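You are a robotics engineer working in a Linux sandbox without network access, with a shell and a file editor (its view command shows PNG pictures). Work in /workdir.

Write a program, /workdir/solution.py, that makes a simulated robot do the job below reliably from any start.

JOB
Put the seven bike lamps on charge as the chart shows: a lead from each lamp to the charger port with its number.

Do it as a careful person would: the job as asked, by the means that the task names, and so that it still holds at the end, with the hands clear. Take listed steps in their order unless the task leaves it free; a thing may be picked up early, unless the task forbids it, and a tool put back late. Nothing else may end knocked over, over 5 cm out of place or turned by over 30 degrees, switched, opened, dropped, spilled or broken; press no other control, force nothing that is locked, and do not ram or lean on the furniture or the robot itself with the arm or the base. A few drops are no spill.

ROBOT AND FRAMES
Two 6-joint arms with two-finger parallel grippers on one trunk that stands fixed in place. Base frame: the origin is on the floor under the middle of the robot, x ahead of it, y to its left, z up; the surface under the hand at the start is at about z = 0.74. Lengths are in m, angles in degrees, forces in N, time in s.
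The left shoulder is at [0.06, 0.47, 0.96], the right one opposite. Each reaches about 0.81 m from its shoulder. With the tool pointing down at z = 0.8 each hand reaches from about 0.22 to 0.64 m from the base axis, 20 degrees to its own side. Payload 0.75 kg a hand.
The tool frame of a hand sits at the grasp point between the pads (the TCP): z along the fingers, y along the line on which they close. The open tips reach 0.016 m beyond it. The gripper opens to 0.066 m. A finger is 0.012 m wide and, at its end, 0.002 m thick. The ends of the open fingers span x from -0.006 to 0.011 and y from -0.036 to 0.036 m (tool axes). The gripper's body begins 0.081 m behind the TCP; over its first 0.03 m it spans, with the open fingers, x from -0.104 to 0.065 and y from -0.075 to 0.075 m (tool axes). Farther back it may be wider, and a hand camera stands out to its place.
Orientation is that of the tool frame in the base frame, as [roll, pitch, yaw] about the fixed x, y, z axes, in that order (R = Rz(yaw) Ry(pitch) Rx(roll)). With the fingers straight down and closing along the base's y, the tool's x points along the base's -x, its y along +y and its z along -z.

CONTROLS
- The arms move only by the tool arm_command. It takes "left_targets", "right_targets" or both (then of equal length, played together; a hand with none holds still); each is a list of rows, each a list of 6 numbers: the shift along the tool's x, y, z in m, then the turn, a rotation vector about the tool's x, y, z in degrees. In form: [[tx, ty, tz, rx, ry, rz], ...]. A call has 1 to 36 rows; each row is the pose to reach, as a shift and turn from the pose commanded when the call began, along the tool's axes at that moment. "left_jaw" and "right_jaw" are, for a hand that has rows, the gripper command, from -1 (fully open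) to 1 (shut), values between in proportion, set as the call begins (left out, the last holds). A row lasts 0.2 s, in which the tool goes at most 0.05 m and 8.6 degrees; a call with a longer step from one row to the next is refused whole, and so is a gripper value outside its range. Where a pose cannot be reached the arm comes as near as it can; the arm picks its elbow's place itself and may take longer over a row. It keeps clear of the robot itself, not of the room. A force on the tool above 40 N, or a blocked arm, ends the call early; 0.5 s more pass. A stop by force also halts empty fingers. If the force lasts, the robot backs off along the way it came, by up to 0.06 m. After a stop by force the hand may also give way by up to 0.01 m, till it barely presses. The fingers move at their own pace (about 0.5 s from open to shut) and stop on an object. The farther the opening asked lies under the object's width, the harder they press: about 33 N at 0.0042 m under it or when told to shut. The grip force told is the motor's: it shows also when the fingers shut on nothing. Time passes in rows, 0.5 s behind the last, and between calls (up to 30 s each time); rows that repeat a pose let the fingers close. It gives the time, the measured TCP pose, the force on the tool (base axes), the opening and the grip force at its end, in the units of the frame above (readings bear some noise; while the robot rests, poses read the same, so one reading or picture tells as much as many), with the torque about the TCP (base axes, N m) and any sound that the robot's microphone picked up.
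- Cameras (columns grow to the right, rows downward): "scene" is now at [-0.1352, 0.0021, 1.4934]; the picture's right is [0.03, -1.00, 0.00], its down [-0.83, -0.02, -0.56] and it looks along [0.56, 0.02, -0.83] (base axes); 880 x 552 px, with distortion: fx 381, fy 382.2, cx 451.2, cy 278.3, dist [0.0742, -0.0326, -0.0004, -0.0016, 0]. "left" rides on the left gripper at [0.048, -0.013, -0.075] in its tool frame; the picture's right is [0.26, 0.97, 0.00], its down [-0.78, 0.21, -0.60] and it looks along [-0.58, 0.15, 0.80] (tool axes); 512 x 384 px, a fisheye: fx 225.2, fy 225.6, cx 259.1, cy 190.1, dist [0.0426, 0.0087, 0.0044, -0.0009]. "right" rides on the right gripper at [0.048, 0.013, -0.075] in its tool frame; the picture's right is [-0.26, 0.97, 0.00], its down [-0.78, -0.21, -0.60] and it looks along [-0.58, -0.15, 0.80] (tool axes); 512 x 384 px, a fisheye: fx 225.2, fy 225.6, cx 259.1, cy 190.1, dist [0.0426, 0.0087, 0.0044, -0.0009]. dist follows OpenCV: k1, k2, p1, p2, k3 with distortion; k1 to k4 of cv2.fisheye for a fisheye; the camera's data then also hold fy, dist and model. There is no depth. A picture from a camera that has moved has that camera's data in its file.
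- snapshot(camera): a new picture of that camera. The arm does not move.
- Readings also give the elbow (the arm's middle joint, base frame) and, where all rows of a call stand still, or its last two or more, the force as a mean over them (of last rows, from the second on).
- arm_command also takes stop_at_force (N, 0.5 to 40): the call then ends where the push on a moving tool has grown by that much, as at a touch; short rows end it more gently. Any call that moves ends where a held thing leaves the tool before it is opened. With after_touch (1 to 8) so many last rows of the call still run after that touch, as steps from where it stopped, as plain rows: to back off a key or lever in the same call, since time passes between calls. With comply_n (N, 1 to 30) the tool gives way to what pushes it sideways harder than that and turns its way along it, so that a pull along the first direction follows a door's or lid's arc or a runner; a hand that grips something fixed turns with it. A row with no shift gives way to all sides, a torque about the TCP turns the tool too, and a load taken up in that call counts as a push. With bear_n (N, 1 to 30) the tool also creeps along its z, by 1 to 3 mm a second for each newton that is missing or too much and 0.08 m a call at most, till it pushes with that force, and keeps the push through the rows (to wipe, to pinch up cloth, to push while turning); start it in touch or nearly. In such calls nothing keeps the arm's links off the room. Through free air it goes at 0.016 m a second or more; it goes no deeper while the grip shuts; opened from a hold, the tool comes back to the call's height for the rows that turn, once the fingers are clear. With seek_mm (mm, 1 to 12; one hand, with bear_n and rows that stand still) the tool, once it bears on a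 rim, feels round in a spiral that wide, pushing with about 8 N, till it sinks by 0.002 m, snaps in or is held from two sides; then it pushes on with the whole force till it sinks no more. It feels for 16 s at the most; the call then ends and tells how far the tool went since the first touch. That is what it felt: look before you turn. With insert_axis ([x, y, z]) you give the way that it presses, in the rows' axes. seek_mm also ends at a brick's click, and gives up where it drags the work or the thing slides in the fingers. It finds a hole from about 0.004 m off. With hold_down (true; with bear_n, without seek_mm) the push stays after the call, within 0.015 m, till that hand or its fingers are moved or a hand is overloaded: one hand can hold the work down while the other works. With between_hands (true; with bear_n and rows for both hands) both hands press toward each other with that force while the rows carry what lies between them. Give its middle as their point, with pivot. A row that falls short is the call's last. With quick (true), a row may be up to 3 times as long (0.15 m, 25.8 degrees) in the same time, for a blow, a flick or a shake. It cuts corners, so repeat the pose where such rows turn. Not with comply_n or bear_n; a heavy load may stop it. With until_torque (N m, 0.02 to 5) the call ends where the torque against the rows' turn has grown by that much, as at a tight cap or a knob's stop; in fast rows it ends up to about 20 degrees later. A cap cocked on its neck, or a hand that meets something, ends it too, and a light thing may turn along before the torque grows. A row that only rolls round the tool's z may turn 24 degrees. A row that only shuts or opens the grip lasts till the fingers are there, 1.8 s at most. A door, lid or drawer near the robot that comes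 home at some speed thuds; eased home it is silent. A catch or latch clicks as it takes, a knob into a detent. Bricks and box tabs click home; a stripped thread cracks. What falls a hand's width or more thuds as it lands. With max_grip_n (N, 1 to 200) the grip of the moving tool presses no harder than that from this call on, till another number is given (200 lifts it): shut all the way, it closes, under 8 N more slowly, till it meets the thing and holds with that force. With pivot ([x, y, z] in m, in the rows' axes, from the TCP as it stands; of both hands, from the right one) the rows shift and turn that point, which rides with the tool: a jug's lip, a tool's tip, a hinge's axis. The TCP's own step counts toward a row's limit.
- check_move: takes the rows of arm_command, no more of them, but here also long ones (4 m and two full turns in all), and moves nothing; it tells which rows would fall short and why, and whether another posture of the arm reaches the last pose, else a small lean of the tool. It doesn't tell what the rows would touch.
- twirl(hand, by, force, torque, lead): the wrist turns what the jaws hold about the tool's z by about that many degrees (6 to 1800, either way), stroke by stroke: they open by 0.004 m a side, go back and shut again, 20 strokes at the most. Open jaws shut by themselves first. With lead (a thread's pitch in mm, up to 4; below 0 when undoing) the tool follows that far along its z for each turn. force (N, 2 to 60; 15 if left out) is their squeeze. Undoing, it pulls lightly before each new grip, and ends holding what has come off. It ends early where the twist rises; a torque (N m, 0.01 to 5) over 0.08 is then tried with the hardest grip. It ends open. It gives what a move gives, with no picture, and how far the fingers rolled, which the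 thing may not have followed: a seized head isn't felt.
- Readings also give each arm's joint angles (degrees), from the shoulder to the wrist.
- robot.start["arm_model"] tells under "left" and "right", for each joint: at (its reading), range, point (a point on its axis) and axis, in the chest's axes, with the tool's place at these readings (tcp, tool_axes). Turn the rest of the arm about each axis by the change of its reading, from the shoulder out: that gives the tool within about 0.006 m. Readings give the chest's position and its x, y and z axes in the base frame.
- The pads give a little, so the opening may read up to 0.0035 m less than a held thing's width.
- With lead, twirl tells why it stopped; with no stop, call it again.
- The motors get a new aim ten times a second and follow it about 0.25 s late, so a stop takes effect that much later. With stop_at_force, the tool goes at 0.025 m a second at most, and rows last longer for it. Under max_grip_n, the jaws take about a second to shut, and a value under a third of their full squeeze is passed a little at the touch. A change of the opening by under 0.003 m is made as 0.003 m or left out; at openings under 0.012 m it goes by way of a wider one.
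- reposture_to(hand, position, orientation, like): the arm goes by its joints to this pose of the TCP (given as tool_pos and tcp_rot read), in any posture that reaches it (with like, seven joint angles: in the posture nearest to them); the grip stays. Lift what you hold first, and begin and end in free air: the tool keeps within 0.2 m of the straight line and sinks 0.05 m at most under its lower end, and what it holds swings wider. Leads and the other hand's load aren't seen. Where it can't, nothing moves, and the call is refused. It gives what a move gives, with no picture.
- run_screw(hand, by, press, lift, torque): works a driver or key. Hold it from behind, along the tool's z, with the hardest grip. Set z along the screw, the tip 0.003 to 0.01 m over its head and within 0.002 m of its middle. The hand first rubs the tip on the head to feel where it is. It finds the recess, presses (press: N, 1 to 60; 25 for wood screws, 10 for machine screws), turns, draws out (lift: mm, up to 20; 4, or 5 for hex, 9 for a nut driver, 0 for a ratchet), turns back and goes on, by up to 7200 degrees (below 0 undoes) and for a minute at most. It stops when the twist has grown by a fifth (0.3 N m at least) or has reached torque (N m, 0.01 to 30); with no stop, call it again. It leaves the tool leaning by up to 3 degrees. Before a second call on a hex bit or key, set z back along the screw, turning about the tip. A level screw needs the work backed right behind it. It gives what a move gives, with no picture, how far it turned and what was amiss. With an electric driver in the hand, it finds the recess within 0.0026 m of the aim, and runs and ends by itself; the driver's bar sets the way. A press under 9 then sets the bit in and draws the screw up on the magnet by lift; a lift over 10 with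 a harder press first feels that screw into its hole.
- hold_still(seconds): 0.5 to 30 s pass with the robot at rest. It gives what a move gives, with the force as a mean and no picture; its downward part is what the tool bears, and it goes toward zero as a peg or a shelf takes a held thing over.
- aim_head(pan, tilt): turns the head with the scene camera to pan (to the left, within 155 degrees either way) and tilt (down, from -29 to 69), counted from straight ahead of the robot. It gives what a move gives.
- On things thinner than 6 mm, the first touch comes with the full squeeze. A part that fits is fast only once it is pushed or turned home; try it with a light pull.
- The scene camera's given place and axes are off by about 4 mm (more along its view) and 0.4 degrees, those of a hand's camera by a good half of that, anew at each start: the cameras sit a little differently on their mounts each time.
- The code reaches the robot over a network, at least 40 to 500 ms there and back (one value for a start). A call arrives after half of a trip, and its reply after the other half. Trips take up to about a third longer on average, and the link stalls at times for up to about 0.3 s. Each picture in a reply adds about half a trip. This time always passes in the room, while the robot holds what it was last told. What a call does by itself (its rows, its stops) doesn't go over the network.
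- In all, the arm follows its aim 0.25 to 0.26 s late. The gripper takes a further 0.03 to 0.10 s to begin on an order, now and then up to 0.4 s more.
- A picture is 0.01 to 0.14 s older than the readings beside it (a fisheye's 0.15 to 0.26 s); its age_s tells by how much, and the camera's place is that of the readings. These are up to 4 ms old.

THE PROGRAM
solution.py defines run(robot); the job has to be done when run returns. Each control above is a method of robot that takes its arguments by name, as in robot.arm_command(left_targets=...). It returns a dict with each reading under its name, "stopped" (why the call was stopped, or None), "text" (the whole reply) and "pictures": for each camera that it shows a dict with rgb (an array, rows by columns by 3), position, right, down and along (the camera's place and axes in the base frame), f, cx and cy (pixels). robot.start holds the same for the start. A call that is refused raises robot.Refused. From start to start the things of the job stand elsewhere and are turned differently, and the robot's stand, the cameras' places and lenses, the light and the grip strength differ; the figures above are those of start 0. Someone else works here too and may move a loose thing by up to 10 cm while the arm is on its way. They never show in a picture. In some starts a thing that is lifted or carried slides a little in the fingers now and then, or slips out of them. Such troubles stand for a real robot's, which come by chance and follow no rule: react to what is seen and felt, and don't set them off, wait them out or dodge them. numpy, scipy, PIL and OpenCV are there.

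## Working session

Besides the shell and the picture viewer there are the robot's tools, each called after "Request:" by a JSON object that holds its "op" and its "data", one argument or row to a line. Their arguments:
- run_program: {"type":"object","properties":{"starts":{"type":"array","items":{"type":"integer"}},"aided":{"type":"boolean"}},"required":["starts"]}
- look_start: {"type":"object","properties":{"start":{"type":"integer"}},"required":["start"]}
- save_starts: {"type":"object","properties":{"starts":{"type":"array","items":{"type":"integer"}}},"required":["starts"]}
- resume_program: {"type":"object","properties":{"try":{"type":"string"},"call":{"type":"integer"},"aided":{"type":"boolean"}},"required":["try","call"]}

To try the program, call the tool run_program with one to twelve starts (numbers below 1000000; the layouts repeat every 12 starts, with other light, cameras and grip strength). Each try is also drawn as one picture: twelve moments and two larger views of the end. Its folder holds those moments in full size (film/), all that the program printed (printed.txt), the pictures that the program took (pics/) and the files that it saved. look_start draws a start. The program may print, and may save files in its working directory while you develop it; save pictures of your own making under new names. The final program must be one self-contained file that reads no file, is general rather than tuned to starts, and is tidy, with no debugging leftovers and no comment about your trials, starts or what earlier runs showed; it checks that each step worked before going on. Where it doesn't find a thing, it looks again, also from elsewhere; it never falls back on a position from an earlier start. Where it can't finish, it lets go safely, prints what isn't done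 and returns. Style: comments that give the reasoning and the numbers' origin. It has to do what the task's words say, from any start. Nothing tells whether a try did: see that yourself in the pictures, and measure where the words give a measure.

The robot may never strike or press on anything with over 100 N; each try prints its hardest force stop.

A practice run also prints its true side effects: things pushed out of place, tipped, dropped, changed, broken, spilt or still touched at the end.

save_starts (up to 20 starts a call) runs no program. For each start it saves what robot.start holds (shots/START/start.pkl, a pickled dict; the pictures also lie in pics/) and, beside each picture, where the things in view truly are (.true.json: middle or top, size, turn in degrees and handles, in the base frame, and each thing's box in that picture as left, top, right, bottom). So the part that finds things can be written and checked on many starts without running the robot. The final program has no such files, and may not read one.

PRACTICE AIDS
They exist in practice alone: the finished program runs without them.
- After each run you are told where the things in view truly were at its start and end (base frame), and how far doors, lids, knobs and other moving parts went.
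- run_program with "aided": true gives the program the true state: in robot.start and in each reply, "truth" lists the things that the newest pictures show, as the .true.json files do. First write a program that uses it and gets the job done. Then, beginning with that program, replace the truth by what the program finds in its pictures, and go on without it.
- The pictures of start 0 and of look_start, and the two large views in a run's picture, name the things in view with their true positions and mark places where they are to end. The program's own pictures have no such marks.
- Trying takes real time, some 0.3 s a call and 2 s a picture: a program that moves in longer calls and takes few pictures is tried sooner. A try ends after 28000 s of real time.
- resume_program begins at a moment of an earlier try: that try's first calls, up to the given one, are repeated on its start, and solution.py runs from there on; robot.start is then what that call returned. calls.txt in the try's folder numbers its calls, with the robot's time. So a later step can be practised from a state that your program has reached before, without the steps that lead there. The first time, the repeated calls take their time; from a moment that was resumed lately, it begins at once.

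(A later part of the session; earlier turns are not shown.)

```bash
cd /workdir && cat src/8_job.py
```

```text
# ---------------------------------------------------------------- the job
class GiveUp(Exception):
    pass

Grip = collections.namedtuple('Grip', 'toe opening lean backward')

def grip_pose(p, heading, grip):
    """The tool's pose with the fingers' heels level with the underside of a plug whose middle is over `p`."""
    R = attitude(wrap(heading + 180 * grip.backward), grip.lean)
    toe = p + heading_vector(heading) * grip.toe
    return np.r_[(toe - R @ TOE)[:2], p[2] - (R @ HEEL)[2]], R

def on_table(place):
    return np.array([place[0], place[1], TABLE])

class Job:
    def __init__(self, robot):
        self.robot = robot
        self.hands = left, right = Hand(robot, 'left'), Hand(robot, 'right')
        self.leads, self.ports = [], None
        X, Y = np.meshgrid(np.arange(0.2, 0.6, 2 * MM), np.arange(-0.5, 0.55, 2 * MM), indexing='ij')
        self.floor, self.busy = np.stack([X, Y, np.full_like(X, TABLE + 2 * MM)], -1), np.full(X.shape, 0.08, np.float32)

    # ---- looking
    def plugs(self):
        return [plug for lead in self.leads for plug in lead]

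    def seated(self):
        return [plug for plug in self.plugs() if plug.socket is not None]

    def seat(self, socket):
        """The pose of a plug's middle when it is home."""
        return self.station.world(MARKS[socket] - [BODY / 2 + 0.5 * MM, 0, 0]), self.station.R

    def use(self, hand):
        for other in self.hands:
            if other is not hand:
                other.park()
        return hand

    def look(self, hand, skip=(), least=1):
        return hand.look(self.station, [plug.socket for plug in self.seated()] + list(skip), least)

    def find_station(self):
        for hand in self.hands:
            hand.park()
        for tilt in (None, 48, 62):
            if tilt:
                self.robot.aim_head(pan=0, tilt=tilt)
            self.station, score = find_station(Camera(self.robot.snapshot(camera='scene')['pictures']['scene']))
            log('station', self.station.origin * 1000, self.station.heading, score)  #DEV
            if score > 2.5:
                self.numbers = Numbers(self.station)
                return
        raise GiveUp('the charger and the lamps were not found')

    def calibrate(self, hand):
        """Learn this arm's errors from close views of the charger's and the lamps' marks."""
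        self.use(hand)
        hand.model.see_fingers(Camera(self.robot.start['pictures'][hand.side]), self.robot.start[hand.side + '_finger_gap'])
        views = [(-0.05, 0.11, 0.115, -10, 40), (-0.055, 0.02, 0.085, -10, 42), (-0.03, 0.25, 0.13, 0, 12), (-0.07, 0.07, 0.12, -15, 38)]
        marks = 0
        for number, (x, y, z, heading, lean) in enumerate(views + views):
            hand.move((self.station.world([x, hand.sign * y, z]), attitude(self.station.heading + hand.sign * heading, lean)), gap=OPEN)
            self.numbers.see(self.look(hand, least=2 if marks else 9))
            marks += len(hand.marks)
            log('calibrate', hand.side, len(hand.marks))  #DEV
            if number >= 2 and marks >= 28:
                return
        raise GiveUp(f'the {hand.side} hand could not make out the charger')

    def look_down(self, x, y, height=0.19):
        """A picture with the table's point (x, y) in the band that the fingers leave open, and the plugs in it."""
        def views(hand):
            for lean, aside in itertools.product((0, 6, 12, 18), np.arange(0, 0.3, 0.03)):
                R = attitude(-15 * hand.sign, lean)
                eye = np.array([x - (height + 0.075) * np.tan(np.radians(6.5 + lean)), y + hand.sign * aside, TABLE + height + 0.075])
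                pose = eye - R @ hand.model.mount_p, R
                yield hand.strain(*pose) + lean / 10 + aside / 0.04 + 2.5 * hand.parked, hand, pose
        _, hand, pose = min((view for hand in self.hands for view in views(hand)), key=lambda view: view[0])
        self.use(hand).move(pose, gap=OPEN)
        camera = self.look(hand)
        self.numbers.see(camera)
        near = np.linalg.norm((self.floor - camera.p)[..., :2], axis=-1) < height + 0.075
        self.busy = np.where(near & (camera.sample(self.floor, camera.clear) > 0.99), camera.sample(self.floor, clutter(camera)), self.busy)
        free = copy.copy(camera)
        for plug in self.seated():
            free.clear = free.clear * (1 - cover(camera, plug.kind.solids[:1], *self.seat(plug.socket), 1))
        found = find_plugs(free, self.station)
        log('view', hand.side, '%.3f %.3f' % (x, y), len(hand.marks), ' '.join('%s(%.0f,%.0f,%.0f)%.2f' % (k.name[0] + k.name[-1], p[0] * 1e3, p[1] * 1e3, p[2], c) for k, p, c in found if c > 0.6))  #DEV
        return free, found

    def sweep(self):
        """Viewpoints that between them show all of the table in front of the station."""
        x, y = self.station.origin[:2]
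        return [(x - back, y + side * aside, height) for back, height, asides in ((0.15, 0.19, (0.07, 0.21, 0.35)), (0.07, 0.13, (0.05, 0.15, 0.25, 0.35)), (0.24, 0.19, (0.1, 0.3)))
                for side in (1, -1) for aside in asides]

    def survey(self):
        found = []
        for hand, asides in zip(self.hands[::-1], ((-0.29, -0.19, -0.06), (0.33, 0.21, 0.07))):
            self.calibrate(hand)
            for aside in asides:
                found += self.look_down(*self.station.world([-0.085, aside, 0])[:2])[1]
        for view in self.sweep():
            if pair_up(distinct(found))[1]:
                break
            found += self.look_down(*view)[1]
        self.leads = pair_up(distinct(found))[0]
        for height in (0.15, 0.19):
            for lamp in self.numbers.read()[1]:
                self.look_down(*self.station.world(LAMPS[lamp] - [0.06, 0, 0])[:2], height)
        self.ports, doubtful = self.numbers.read()
        log('ports', self.ports + 1, 'leads', [(a.kind.name, a.place[:2] * 1000, b.place[:2] * 1000) for a, b in self.leads])  #DEV
        if doubtful:
            raise GiveUp("the lamps' numbers could not be read")

    def locate(self, plug):
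        """Find a plug afresh, with all those of its kind that it could be taken for."""
        loose = [other for other in self.plugs() if other.socket is None]
        wanted = [other for other in loose if other.kind is plug.kind and np.linalg.norm(other.place[:2] - plug.place[:2]) < 0.17]
        x, y = plug.place[:2]
        x = min(x, self.station.origin[0] - 0.06)
        views = [(x, y, 0.19), (x - 0.07, y, 0.19), (x, y + 0.09, 0.14), (x, y - 0.09, 0.14)]
        views += sorted(self.sweep(), key=lambda view: np.hypot(view[0] - x, view[1] - y))
        found, cameras = [], []
        for number, view in enumerate(views):
            camera, more = self.look_down(*view)
            found, cameras = distinct(found + more), cameras + [camera]
            matched = identify(loose, found, cameras)
            credits = {other: matched[other][1] if other in matched else 0 for other in wanted}
            if min(credits.values()) > (0.68 if number < 1 else 0.6) or (number >= 3 and credits[plug] > 0.55):
                break
        for other, (place, credit) in matched.items():
            if credit > 0.68 or other in wanted:
                if apart(place, other.place) > 0.006: log('   moved', other.kind.name, other.place * [1e3, 1e3, 1], place * [1e3, 1e3, 1])  #DEV
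                other.place, other.dragged = place, False
        return plug in matched

    # ---- taking hold
    def blocked(self, p, R, opening):
        """Whether the gripper, coming down to this pose, would meet the station or a plug that is in it."""
        corners = [np.vstack([a, (a[:, None] + a[None]).reshape(-1, 3) / 2]) for a in finger_solids(opening)]
        body = np.array(list(itertools.product((-0.104, 0, 0.065), (-0.075, 0, 0.075), [-0.078])))
        x, y, z = self.station.local(p + np.vstack(corners + [body]) @ R.T).T
        hit = (x > -3 * MM) & (z < 0.072)
        for plug in self.seated():
            hit |= (x > -0.042) & (np.abs(y - MARKS[plug.socket, 1]) < 0.011) & (z < MARKS[plug.socket, 2] + 0.008)
        return hit.any()

    def holding(self, socket, lean):
        """About the tool's pose when it holds a plug home in this socket."""
        p, _ = self.seat(socket)
        return grip_pose(p - 5 * MM * UP, self.station.heading, Grip(7 * MM, 0, lean, False))

    def hand_for(self, socket):
        return min(self.hands, key=lambda hand: min(hand.strain(*self.holding(socket, lean)) for lean in (14, 20, 26)))

    def lean_for(self, hand, kind, place, socket):
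        """The cost and the lean of the best grip that serves both to take a plug from `place` and to put it in."""
        def cost(lean):
            opening = kind.width + 9 * MM
            p, R = grip_pose(on_table(place), place[2], Grip(5 * MM, opening, lean, False))
            total = ((lean - 16) / 9) ** 2 + 0.6 * hand.strain(p, R) + hand.strain(*self.holding(socket, lean))
            return total if np.isinf(total) or not self.blocked(p, R, opening) else np.inf
        return min((cost(lean), lean) for lean in range(12, 29, 2))

    def hover(self, hand, plug, grip):
        """Look at a plug from just over it. Gives the picture, or None if the plug is no longer there."""
        p, R = grip_pose(on_table(plug.place), plug.place[2], grip)
        back = R[:, 0] * [1, 1, 0]
        self.use(hand).move((p + 0.085 * UP + 0.025 * back, R), (p + 0.03 * UP + 0.004 * back, R), gap=plug.kind.width + 14 * MM)
        camera = self.look(hand)
        place, match = max((fit_lying(camera, plug.kind, plug.place, (s * MM, s * MM, 2 * s), 9) for s in (1.5, 3.5)), key=lambda fit: fit[1])
        log('hover', hand.side, plug.kind.name, grip, 'match %.2f' % match, (place - plug.place) * [1e3, 1e3, 1], 'at', place * [1e3, 1e3, 1], hand.marks)  #DEV
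        if match > 0.5:
            plug.place = place
            return camera
        self.rise(hand)

    def clearest(self, camera, plug, grips):
        """Of `grips` (best first) the one whose fingers come down clear of cables, and how much is still in their way."""
        p, R = lying(plug.kind, plug.place)
        others = clutter(camera) * (1 - cover(camera, plug.kind.solids + [plug.kind.nose, drum((-29, 5), (-42, 9))], p, R, 3))
        def in_the_way(grip):
            along = grip.toe + np.arange(-1, 15) * MM * (1 if grip.backward else -1)
            across = np.arange(2 * MM, grip.opening / 2 + 3.5 * MM, MM)
            spots = np.array(list(itertools.product(along, np.r_[across, -across], (2 * MM, 6 * MM)))) - [0, 0, plug.kind.height / 2]
            if self.blocked(*grip_pose(on_table(plug.place), plug.place[2], grip), grip.opening):
                return np.inf
            return camera.sample((p + spots @ R.T)[None], others).sum() / 2
        amounts = np.array([in_the_way(grip) for grip in grips])
        best = np.argmin(np.maximum(amounts, 3) + 0.4 * np.arange(len(grips)))
        log('   clear', amounts, grips[best])  #DEV
        return grips[best], amounts[best]

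    def take(self, hand, plug, grip):
        """Grip a plug and lift it. Gives its pose in tool axes, or None."""
        kind = plug.kind
        p, R = grip_pose(on_table(plug.place), plug.place[2], grip)
        hand.move((p + 0.014 * UP, R), gap=grip.opening, step=0.01)
        hand.move((p - 3 * MM * UP, R), step=0.005, free=False)
        hand.grip(0.0)
        at, axes = hand.pose()
        log('take', 'off', R.T @ (at - p) * 1000, 'dz %.1f' % ((at - p)[2] * 1000), 'gap %.1f' % (hand.gap() * 1000))  #DEV
        on_body = abs(grip.toe - (5 * MM if not grip.backward else -5 * MM)) < 12 * MM
        if not (abs(hand.gap() - (kind.width - 1.2 * MM)) < 1.6 * MM if on_body else 1.5 * MM < hand.gap() < kind.width + MM):
            hand.grip(grip.opening)
            self.rise(hand)
            return None
        height = (at + axes @ HEEL)[2] - TABLE
        middle, facing = lying(kind, plug.place)
        held = axes.T @ (middle - at + UP * (height if height < 2 * MM else 0)) * [1, 0, 1]
        lean = np.degrees(np.arctan2(axes[2, 0], axes[2, 2])) % 360 - 180
        self.lifted = [(p + 0.012 * UP - 0.02 * facing[:, 0], R), (p + 0.085 * UP - 0.025 * facing[:, 0], R)]
        plug.partner.dragged = plug.dragged = True
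        return held, attitude(180 * 0, lean).T @ turn('z', 180 * grip.backward)

    def rise(self, hand):
        p, R = hand.pose()
        hand.move((np.r_[p[:2], max(p[2], TABLE + 0.10)], R))

    def free_spot(self, hand, plug, grip, socket):
        """A clear place that `hand` can lay the plug at and from which it can best be put into `socket`."""
        busy = self.busy.copy()
        for other in self.plugs():
            if other is not plug and other.socket is None:
                busy[np.linalg.norm(self.floor[..., :2] - other.place[:2], axis=-1) < 0.02] = 1
        busy[np.linalg.norm(self.floor[..., :2] - plug.place[:2], axis=-1) < 0.025] *= 0.4
        crowd = cv2.blur(busy, (17, 23)) + cv2.blur(busy, (31, 41))
        taker, anchor = self.hand_for(socket), plug.partner.place
        spots = []
        for i, j in itertools.product(range(50, 131, 8), range(30, 500, 8)):
            x, y = self.floor[i, j, :2]
            cost = 25 * crowd[i, j] + 8 * np.hypot(x - plug.place[0], y - plug.place[1]) + 60 * max(np.hypot(x - anchor[0], y - anchor[1]) - 0.28, 0)
            spots.append((cost + 60 * max(x - self.station.origin[0] + 0.08, 0), np.array([x, y, self.station.heading])))
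        best = np.inf, plug.place
        for cost, place in sorted(spots, key=lambda spot: spot[0]):
            if cost >= best[0]:
                break
            cost += 0.5 * hand.strain(*grip_pose(on_table(place), place[2], grip))
            for swing in (0, 30, -30):
                if cost < best[0]:
                    cost += 0.6 * self.lean_for(taker, plug.kind, place + [0.01, 0, swing], socket)[0]
            if cost < best[0]:
                best = cost, place
        log('spot', best[0], best[1] * [1e3, 1e3, 1])  #DEV
        return best[1]

    def lay_down(self, hand, plug, grip, socket, way=()):
        place = self.free_spot(hand, plug, grip, socket)
        p, R = grip_pose(on_table(place), place[2], grip)
        hand.move(*way, (p + 0.085 * UP, R), (p + 0.015 * UP, R), step=0.025)
        hand.move((p + MM * UP, R), step=0.006, free=False)
        hand.grip(plug.kind.width + 10 * MM)
        self.rise(hand)
        plug.place, plug.dragged = place, True

    def shift(self, plug, socket):
        """Move a plug that is out of its hand's reach, hemmed in or under a cable to a better place."""
        kind, options = plug.kind, []
        for hand, lean, backward in itertools.product(self.hands, (10, 18, 26, 34), (False, True)):
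            for toe in (5 * MM, -14 * MM):
                grip = Grip(toe - 10 * MM * backward, kind.width + 9 * MM, lean, backward)
                p, R = grip_pose(on_table(plug.place), plug.place[2], grip)
                if not self.blocked(p, R, grip.opening):
                    options.append((hand.strain(p, R) + ((lean - 22) / 12) ** 2 + 3 * backward + 2 * (toe < 0), hand, grip))
        cost, hand, grip = min(options, key=lambda option: option[0], default=(np.inf, None, None))
        if np.isinf(cost):
            raise GiveUp(f'a {kind.name} plug lies out of reach')
        camera = self.hover(hand, plug, grip)
        if camera is not None:
            grips = [grip._replace(toe=(toe - 10 * grip.backward) * MM, opening=kind.width + more * MM) for toe in (5, 11, -1, 16, -14, -24) for more in (14, 9, 5)]
            grip = self.clearest(camera, plug, grips)[0]
            if self.take(hand, plug, grip) is not None:
                self.lay_down(hand, plug, grip, socket, self.lifted)

    # ---- plugging in
    def sight(self, hand, plug, held, socket):
        """Where the plug sits in the fingers now, or None if it has left them."""
        camera = self.look(hand, skip=[socket] if self.miss(hand, plug, held, socket)[0] < 0.016 else []).placed(*hand.model.mount())
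        if hand.gap() < plug.kind.width - 4 * MM:
            return None
        fit = fit_held(camera, plug.kind, held, [1.2, 0.3, 0.5, 2.5, 0.7])
        for spread in ([3, 0.3, 1.5, 7, 1], [6, 0.3, 3, 15, 1]):
            if fit[1] < 0.68:
                fit = max(fit, fit_held(camera, plug.kind, held, spread), key=lambda fit: fit[1])
        return fit[0] if fit[1] > 0.45 else None

    def miss(self, hand, plug, held, socket):
        """From the plug's tip to the socket's mouth, in the station's axes."""
        p, R = hand.pose()
        return MARKS[socket] - self.station.local(p + R @ (held[0] + held[1] @ plug.kind.tip))

    def facing(self, plug, held, socket, back, up=0.0):
        """The tool's pose with the plug square to the station, its tip `back` from the socket."""
        R = self.station.R @ held[1].T
        return self.station.world(MARKS[socket] + [-back, 0, up]) - R @ (held[0] + held[1] @ plug.kind.tip), R

    def close_in(self, hand, plug, held, socket, stops):
        for back, gain in stops:
            miss = self.miss(hand, plug, held, socket)
            hand.creep(self.station.R @ np.r_[miss[0] - back, gain * miss[1:]])
            log('   creep', back, self.miss(hand, plug, held, socket) * 1000)  #DEV

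    def insert(self, hand, plug, held, socket):
        """Carry the held plug to its socket and push it home. Gives whether it went in."""
        high = 0.095 - MARKS[socket, 2]
        hand.move(*self.lifted, self.facing(plug, held, socket, 0.055, high), self.facing(plug, held, socket, 0.045, 0.012), self.facing(plug, held, socket, 0.026), step=0.025)
        for attempt in range(6):
            held = self.sight(hand, plug, held, socket)
            if held is None or np.isinf(hand.strain(*self.facing(plug, held, socket, 0))):
                return False
            log('standoff', attempt, self.miss(hand, plug, held, socket) * 1000, hand.marks)  #DEV
            hand.move(self.facing(plug, held, socket, 0.017), step=0.003)
            self.close_in(hand, plug, held, socket, ((0.011, 0.8), (0.007, 0.6), (0.0035, 0.5)))
            held = self.sight(hand, plug, held, socket)
            if held is None:
                return False
            miss = self.miss(hand, plug, held, socket)
            log('near', miss * 1000, hand.marks)  #DEV
            if np.abs(miss[1:]).max() < 1.5 * MM:
                self.close_in(hand, plug, held, socket, ((-0.002, 0.6),))
                self.sight(hand, plug, held, socket); log('touch', self.miss(hand, plug, held, socket) * 1000, hand.marks)  #DEV
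                if self.push(hand, plug, held, socket):
                    return True
            hand.move(self.facing(plug, held, socket, 0.036, 0.004), step=0.01, free=False)
            hand.recover_aim()
            hand.move(self.facing(plug, held, socket, 0.026), step=0.004)
        return False

    def push(self, hand, plug, held, socket):
        give = hand.yield_to(self.station.inward, held[0] + held[1] @ plug.kind.tip)
        for force, options in ((12, {'seek_mm': 3}), (20, {}), (30, {})):
            t0 = hand.reply['time']  #DEV
            axis = hand.model.tool(inverse(hand.side, *hand.aim))[1].T @ give / np.linalg.norm(give)
            reply = hand.send([hand.aim] * (3 if options else 15), bear_n=force, insert_axis=axis.tolist(), **options)
            depth = -self.miss(hand, plug, held, socket)[0]
            log('push', force, 'snap' if 'snap' in reply['text'] else 'NO', self.miss(hand, plug, held, socket) * 1000, reply.get('the %s tool went since the first touch' % hand.side), reply[hand.side + '_wrist_force'], '%.1fs' % (reply['time'] - t0))  #DEV
            if not reply['stopped']:
                hand.aim = hand.aim[0] + 4 * give, hand.aim[1]
            if 'snap' in reply['text']:
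                return True
            if depth < 3 * MM:
                return False
        return depth > plug.kind.tongue - 2 * MM

    def home(self, camera, plug, socket):
        """How far the plug stands out from its seat, or None if the picture shows no plug there."""
        p, R = self.seat(socket)
        x, match = fit_plug(camera, plug.kind, lambda x: (p + R @ x * MM, R), [0, 0, 0], [2.5, 1, 0.5], 9)
        log('home', socket, 'match %.2f' % match, x)  #DEV
        return -x[0] * MM if match > 0.5 else None

    def connect(self, plug, socket):
        kind, hand = plug.kind, self.hand_for(socket)
        for attempt in range(10):
            log('== connect', kind.name, 'socket', socket, 'attempt', attempt, 't', max(h.reply['time'] for h in self.hands))  #DEV
            if not self.locate(plug):
                raise GiveUp(f'a {kind.name} plug was not found again')
            cost, lean = self.lean_for(hand, kind, plug.place, socket)
            log('lean', cost, lean)  #DEV
            if cost > 12:
                self.shift(plug, socket)
                continue
            toe = 8 * MM - 0.025 * np.tan(np.radians(max(19 - lean, 0)))
            grips = [Grip(toe - back * MM, kind.width + more * MM, lean, False) for back in (0, 3, 6) for more in (14, 9, 5)]
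            camera = self.hover(hand, plug, grips[0])
            if camera is None:
                continue
            grip, in_the_way = self.clearest(camera, plug, grips)
            if in_the_way > 15 and (attempt % 3 < 2 or np.isinf(in_the_way)):
                self.shift(plug, socket)
                continue
            held = self.take(hand, plug, grip)
            if held is None:
                continue
            if not self.insert(hand, plug, held, socket):
                plug.place = np.r_[self.station.world(MARKS[socket] - [0.06, 0, 0])[:2], self.station.heading]
                p, R = hand.pose()
                self.lay_down(hand, plug, grip, socket, [(p - 0.03 * self.station.inward + 0.01 * UP, R)])
                continue
            hand.grip(kind.width + 7 * MM)
            p, R = hand.pose()
            hand.move((p + 0.02 * UP - 0.002 * self.station.inward, R), (p + 0.045 * UP, R), step=0.012)
            plug.place = np.r_[self.seat(socket)[0][:2], self.station.heading]
            out = self.home(self.look(hand, skip=[socket]), plug, socket)
            if out is not None:
                plug.socket = socket
                return
        raise GiveUp(f'a {kind.name} plug would not go in')

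    def work(self):
        self.find_station()
        self.survey()
        lamps = {lamp: (lamp >= 4, self.seat(7 + lamp)[0][1], self.seat(port)[0][1]) for lamp, port in enumerate(self.ports)}
        waiting = list(self.leads)
        while True:
            lead, lamp = plan(waiting, lamps)
            if lead is None:
                break
            ends = list(zip(lead, (self.ports[lamp], 7 + lamp)))
            for plug, socket in sorted(ends, key=lambda end: np.linalg.norm(end[0].place[:2] - self.seat(end[1])[0][:2])):
                self.connect(plug, socket)
            waiting.remove(lead)
            del lamps[lamp]

def run(robot):
    robot = dev.begin(robot)  #DEV
    job = Job(robot)
    try:
        job.work()
    except GiveUp as reason:
        print('Not done:', reason)
    print('seated', len(job.seated()))  #DEV
    for hand in job.hands:
        hand.park()
    robot.snapshot(camera='scene')  #DEV
```

```bash
cd /workdir && cat src/6_hand.py src/7_track.py src/5_model.py
```

```text
# ---------------------------------------------------------------- one arm
HEEL, TOE = np.array([8.1, 0, 16.3]) * MM, np.array([-1.8, 0, 16.0]) * MM
OPEN = 0.066

class Hand:
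    GIVE = np.array([0.55, 0.2, 0.22, 0.65, 0.45, 4.0])

    def __init__(self, robot, side):
        self.robot, self.side, self.sign = robot, side, 1 if side == 'left' else -1
        self.model = ArmModel(side, robot.start)
        self.reply = robot.start
        self.aim = read_pose(robot.start, side)
        self.sag = np.array([0, -0.3, 0, 0, 0, 0.0])
        self.drag = np.array([0.13, 0.7, 0.4, 0.25, 0.3, 0.25])
        self.way = np.zeros(6)
        self.parked = False

    def joints(self):
        return inverse(self.side, *read_pose(self.reply, self.side))

    def pose(self):
        return self.model.tool(self.joints())

    def gap(self):
        return self.reply[self.side + '_finger_gap']

    def strain(self, p, R):
        """0 for an easy pose, growing toward a stretched arm or a straight wrist; infinite out of reach."""
        q = self.model.joints_for(p, R)
        elbow, heading = q[2] - CRANK, np.degrees(np.arctan2(-R[0, 1], R[1, 1]))
        if not (20 < elbow < 150 and q[1] < 76 and 14 < q[4] < 100 and abs(q[3]) < 100 and abs(q[5]) < 168 and abs(q[0] - heading - q[5]) < 120):
            return np.inf
        return (max(50 - elbow, 0) / 14) ** 2 + (max(30 - q[4], 0) / 8) ** 2

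    def yield_to(self, force, point):
        """How far (m) the joints' give moves `point` (tool axes) under `force` (N, base axes)."""
        q = self.joints()
        def at(q):
            p, R = forward(self.side, q)
            return p + R @ point
        J = np.stack([(at(q + d) - at(q)) / 0.01 for d in np.eye(6) * 0.01], 1)
        return J @ (self.GIVE * np.degrees(J.T @ force))

    def send(self, aims, gap=None, **options):
        """Command poses as the motors read them; overlong steps and calls are split."""
        if gap is not None:
            options[self.side + '_jaw'] = float(1 - 2 * gap / OPEN)
        aims, before = list(between([self.aim] + list(aims), 0.048, 8.2)), self.joints()
        for first in range(0, len(aims), 36):
            p0, R0 = self.aim
            rows = [np.r_[R0.T @ (p - p0), to_rotvec(R0.T @ R)].tolist() for p, R in aims[first:first + 36]]
            self.reply = self.robot.arm_command(**{self.side + '_targets': rows}, **options)
            self.aim = aims[first + len(rows) - 1]
            if self.reply['stopped']:
                log('STOP', self.side, self.reply['stopped'])  #DEV
                self.aim = read_pose(self.reply, self.side)
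                break
        self.parked = False
        self.model.moved(0.98 * np.exp(-np.abs(self.joints() - before).max() / 25))
        return self.reply

    def move(self, *poses, step=0.035, free=True, **options):
        """Go through true poses, aiming past each by what the joints' friction and sag will hold back."""
        q = self.joints()
        lag, way, aims = inverse(self.side, *self.aim) - q, np.zeros(6), []
        for p, R in between([self.pose(), *poses], step, 6.5):
            goal = self.model.joints_for(p, R)
            moves = np.abs(goal - q) > 0.03
            way = np.where(moves, np.sign(goal - q), way)
            lag = np.where(moves, self.sag + way * self.drag, lag)
            q = np.where(moves, goal, q)
            aims.append(forward(self.side, q + lag))
        self.send(aims + aims[-1:], **options)
        self.way = way
        if free and not self.reply['stopped']:
            miss = np.clip(q - self.joints(), -0.6, 0.6) * (way != 0)
            self.sag += 0.4 * miss
            self.drag = np.maximum(self.drag + 0.15 * miss * way, 0.05)
        return not self.reply['stopped']

    def creep(self, shift):
        """A slow, straight step that keeps the joints' lag as it is."""
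        p, R = self.aim
        self.send(between([(p, R), (p + shift, R)], 1.2 * MM, 1))

    def grip(self, gap):
        self.send([self.aim] * 3, gap=gap)

    def recover_aim(self):
        """After a call that moved the aim by itself: in free air the aim lies a known lag from the reading."""
        self.aim = forward(self.side, self.joints() + self.sag + self.way * self.drag)

    def park(self):
        if not self.parked:
            p, R = self.pose()
            self.move((np.r_[p[:2], max(p[2], TABLE + 0.12)], R), (np.array([0.32, self.sign * 0.38, TABLE + 0.19]), attitude(0, 0)), step=0.045)
            self.parked = True

    def look(self, station, skip=(), least=1):
        """A picture, placed by the arm's model after that has learnt from the station's marks in it."""
        raw = Camera(self.robot.snapshot(camera=self.side)['pictures'][self.side])
        q = self.model.joints_of(raw)
        raw.clear = open_view(raw.placed(*self.model.mount()), self.gap())
        self.marks = self.model.register(raw, q, station, skip, least)
        return self.model.camera(raw, q)

# ---------------------------------------------------------------- which plug is which
class Plug:
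    def __init__(self, kind, place):
        self.kind, self.place = kind, place
        self.partner = self.socket = None
        self.dragged = False

def apart(a, b):
    """How far a plug has moved between two places; a turn counts by what it moves its ends."""
    return np.linalg.norm(a[:2] - b[:2]) + 0.02 * np.radians(abs(wrap(a[2] - b[2])))

def doubt(credit):
    return 25 * max(0.78 - credit, 0)

def pair_up(found):
    """The leads as they were laid out, each with its two plugs side by side: [(wide, lamp end)], and whether all are sure."""
    leads, sure = [], True
    for wide, end, count in ((BLACK_WIDE, ROUND, 4), (WHITE_WIDE, SMALL, 3)):
        wides, ends = (sorted((one for one in found if one[0] is kind), key=lambda one: -one[2])[:count + 2] for kind in (wide, end))
        cost = np.array([[apart(a[1], b[1]) / 0.015 + doubt(a[2]) + doubt(b[2]) for b in ends] for a in wides]).reshape(len(wides), len(ends))
        pairs = sorted(zip(*linear_sum_assignment(cost.clip(max=25))), key=lambda pair: cost[pair])[:count]
        sure &= len(pairs) == count and all(cost[pair] < 7 for pair in pairs)
        for i, j in pairs:
            a, b = Plug(*wides[i][:2]), Plug(*ends[j][:2])
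            a.partner, b.partner = b, a
            leads.append((a, b))
    return leads, sure

def in_view(camera, plug):
    p, R = lying(plug.kind, plug.place)
    ends = p + np.outer([-0.03, 0, 0.025], R[:, 0])
    return np.linalg.norm((p - camera.p)[:2]) < 0.8 * (camera.p[2] - TABLE) and camera.sample(ends[None], camera.clear).min() > 0.5

def identify(plugs, found, cameras):
    """The likeliest match of the plugs on the table to those seen: {plug: (place, credit)}."""
    matched = {}
    for kind in KINDS:
        mine, seen = [plug for plug in plugs if plug.kind is kind], [one for one in found if one[0] is kind]
        cost = np.full((len(mine), len(seen) + len(mine)), 1e3)
        for i, plug in enumerate(mine):
            for j, (_, place, credit) in enumerate(seen):
                d = apart(plug.place, place)
                moved = 1 + 1.2 * np.log1p(d / 0.01) + d / 0.1 if plug.dragged else 2 * np.log1p(d / 0.004) + d / 0.05
                cost[i, j] = moved + doubt(credit) - np.clip(50 * (credit - 0.62), 0, 10)
            cost[i, len(seen) + i] = 9 if any(in_view(camera, plug) for camera in cameras) else 1.5
        matched.update({mine[i]: seen[j][1:] for i, j in zip(*linear_sum_assignment(cost)) if j < len(seen)})
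    return matched

def plan(leads, lamps):
    """The next lead and its lamp; `lamps` holds (white, y of the lamp, y of its port) by lamp number."""
    def cost(lead, lamp, others):
        _, lamp_y, port_y = lamps[lamp]
        wide_y, end_y = (plug.place[1] for plug in lead)
        def count(ys, margin):
            return sum((1 + (plug.kind.white == lead[0].kind.white)) * np.clip(min(plug.place[1] - min(ys), max(ys) - plug.place[1]) / margin + 0.5, 0, 1)
                       for other in others for plug in other)
        return 0.5 * count((lamp_y, port_y), 0.04) + 0.4 * count((lamp_y, port_y, wide_y, end_y), 0.04) \
            + 6 * min(abs(wide_y - port_y), abs(end_y - lamp_y), 0.15) + abs(wide_y - port_y) + abs(end_y - lamp_y)

    @functools.cache
    def best(leads, left):
        return min(((cost(lead, lamp, leads - {lead}) + best(leads - {lead}, left - {lamp})[0], lead, lamp)
                    for lead in leads for lamp in left if lamps[lamp][0] == lead[0].kind.white), key=lambda way: way[0], default=(0, None, None))
    return best(frozenset(leads), frozenset(lamps))[1:]

# ---------------------------------------------------------------- arm calibration
class ArmModel:
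    SPREAD = np.r_[[1.5, 1.2, 1.5, 3, 2, 3], [2.5] * 3, [0.3] * 3, [5, 5, 1]]
    PLAY = np.array([0.12, 0.1, 0.15, 0.25, 0.25, 0.25])

    def __init__(self, side, start):
        self.side = side
        p, R = read_pose(start, side)
        camera = Camera(start['pictures'][side])
        self.mount_p, self.mount_R = R.T @ (camera.p - p), R.T @ camera.R
        self.x = np.zeros(21)
        self.P = np.diag(np.r_[self.SPREAD, self.PLAY] ** 2)

    def see_fingers(self, raw, gap):
        shift, match = find_mount(raw.placed(self.mount_p, self.mount_R), gap)
        if match > 0.5:
            self.x[6:9] = shift
            self.P[6:9, 6:9] = np.eye(3) * 0.4 ** 2
        return match > 0.5

    def joints_of(self, camera):
        R = camera.R @ self.mount_R.T
        return inverse(self.side, camera.p - R @ self.mount_p, R)

    def tool(self, q, x=None):
        x = self.x if x is None else x
        p, R = forward(self.side, q + x[:6] + x[15:])
        return p + x[12:15] * MM, R

    def mount(self, x=None):
        x = self.x if x is None else x
        return self.mount_p + x[6:9] * MM, from_rotvec(x[9:12]) @ self.mount_R

    def camera(self, camera, q, x=None):
        (p, R), (mp, mR) = self.tool(q, x), self.mount(x)
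        return camera.placed(p + R @ mp, R @ mR)

    def joints_for(self, p, R):
        return inverse(self.side, p - self.x[12:15] * MM, R) - self.x[:6] - self.x[15:]

    def reading_for(self, p, R):
        return forward(self.side, self.joints_for(p, R))

    def moved(self, keep):
        self.x[15:] *= keep
        self.P[15:] *= keep
        self.P[:, 15:] *= keep
        self.P[15:, 15:] += np.diag(self.PLAY ** 2) * (1 - keep ** 2)

    def linearise(self, predict, x):
        base = predict(x)
        return base, np.stack([(predict(x + d) - base) / 0.01 for d in np.eye(21) * 0.01], -1)

    def update(self, predict, seen, noise):
        x, weight = self.x.copy(), np.ones(len(seen))
        for i in range(5):
            base, J = self.linearise(predict, x)
            if i > 1:
                weight = 1 / (1 + (np.linalg.norm(seen - base, axis=1) / (2.5 * noise)) ** 2)
            H = J.reshape(-1, 21)
            K = np.linalg.solve(H @ self.P @ H.T + np.diag(np.repeat(noise ** 2 / weight, 2)), H @ self.P).T
            x = self.x + K @ ((seen - base).ravel() + H @ (x - self.x))
        return x, self.P - K @ H @ self.P, np.linalg.norm(seen - predict(x), axis=1)

    def register(self, raw, q, station, skip=(), least=1):
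        use = np.array([i for i in range(len(MARKS)) if i not in skip])
        points = station.world(MARKS[use])
        base, J = self.linearise(lambda x: self.camera(raw, q, x).project(points), self.x)
        rough = np.sqrt(np.einsum('nai,ij,naj->n', J, self.P, J)).min() > 6
        found = dark_marks(self.camera(raw, q), station, 0.04 if rough else 0.006)
        if len(found) < least:
            return []
        fits = (np.abs(found[None, :, 2:] - MARK_SIZE[use, None]) < MARK_SIZE[use, None] * (0.4 if rough else 0.2) + 1.6 * MM).all(2)
        best = (0, [])
        spread = np.einsum('nai,ij,mbj->namb', J, self.P, J)
        for i, j in zip(*np.nonzero(fits)):
            pairs, cost = self._grow(i, j, base, spread, found[:, :2], fits, 1.0 if rough else 0.35)
            best = max(best, (len(pairs) - cost / 14, pairs))
        if len(best[1]) < least:
            return []
        i, j = np.array(best[1]).T
        noise = np.where(use[i] >= 14, 0.4, 0.2)
        x, P, miss = self.update(lambda x: self.camera(raw, q, x).project(points[i]), found[j, :2], noise)
        good = miss < 4 * noise
        if good.sum() < max(least, 0.6 * len(i)):
            return []
        self.x, self.P = x, (P + P.T) / 2
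        return sorted(use[i[good]].tolist())

    @staticmethod
    def _grow(i, j, base, spread, seen, fits, noise):
        n = len(base)
        at, C, fits = base.copy(), spread.reshape(2 * n, 2 * n).copy(), fits.copy()
        pairs, cost = [], 0.0
        while True:
            S = C.reshape(n, 2, n, 2)[np.arange(n), :, np.arange(n)] + noise ** 2 * np.eye(2)
            gap = seen[None] - at[:, None]
            d2 = np.einsum('nma,nab,nmb->nm', gap, np.linalg.inv(S), gap)
            if pairs:
                rank = np.where(fits & (d2 < 12), d2 + np.log(np.linalg.det(S))[:, None], np.inf)
                i, j = np.unravel_index(rank.argmin(), rank.shape)
                if np.isinf(rank[i, j]):
                    return pairs, cost
            elif d2[i, j] > 20:
                return [], 0.0
            K = C[:, 2 * i:2 * i + 2] @ np.linalg.inv(S[i])
            at, C = at + (K @ gap[i, j]).reshape(n, 2), C - K @ C[2 * i:2 * i + 2]
            fits[i], fits[:, j] = False, False
            pairs.append((i, j))
            cost += d2[i, j]

def read_pose(reply, side):
    return np.array(reply[side + '_tool_pos'], float), Rotation.from_euler('xyz', reply[side + '_tcp_rot'], degrees=True).as_matrix()
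```

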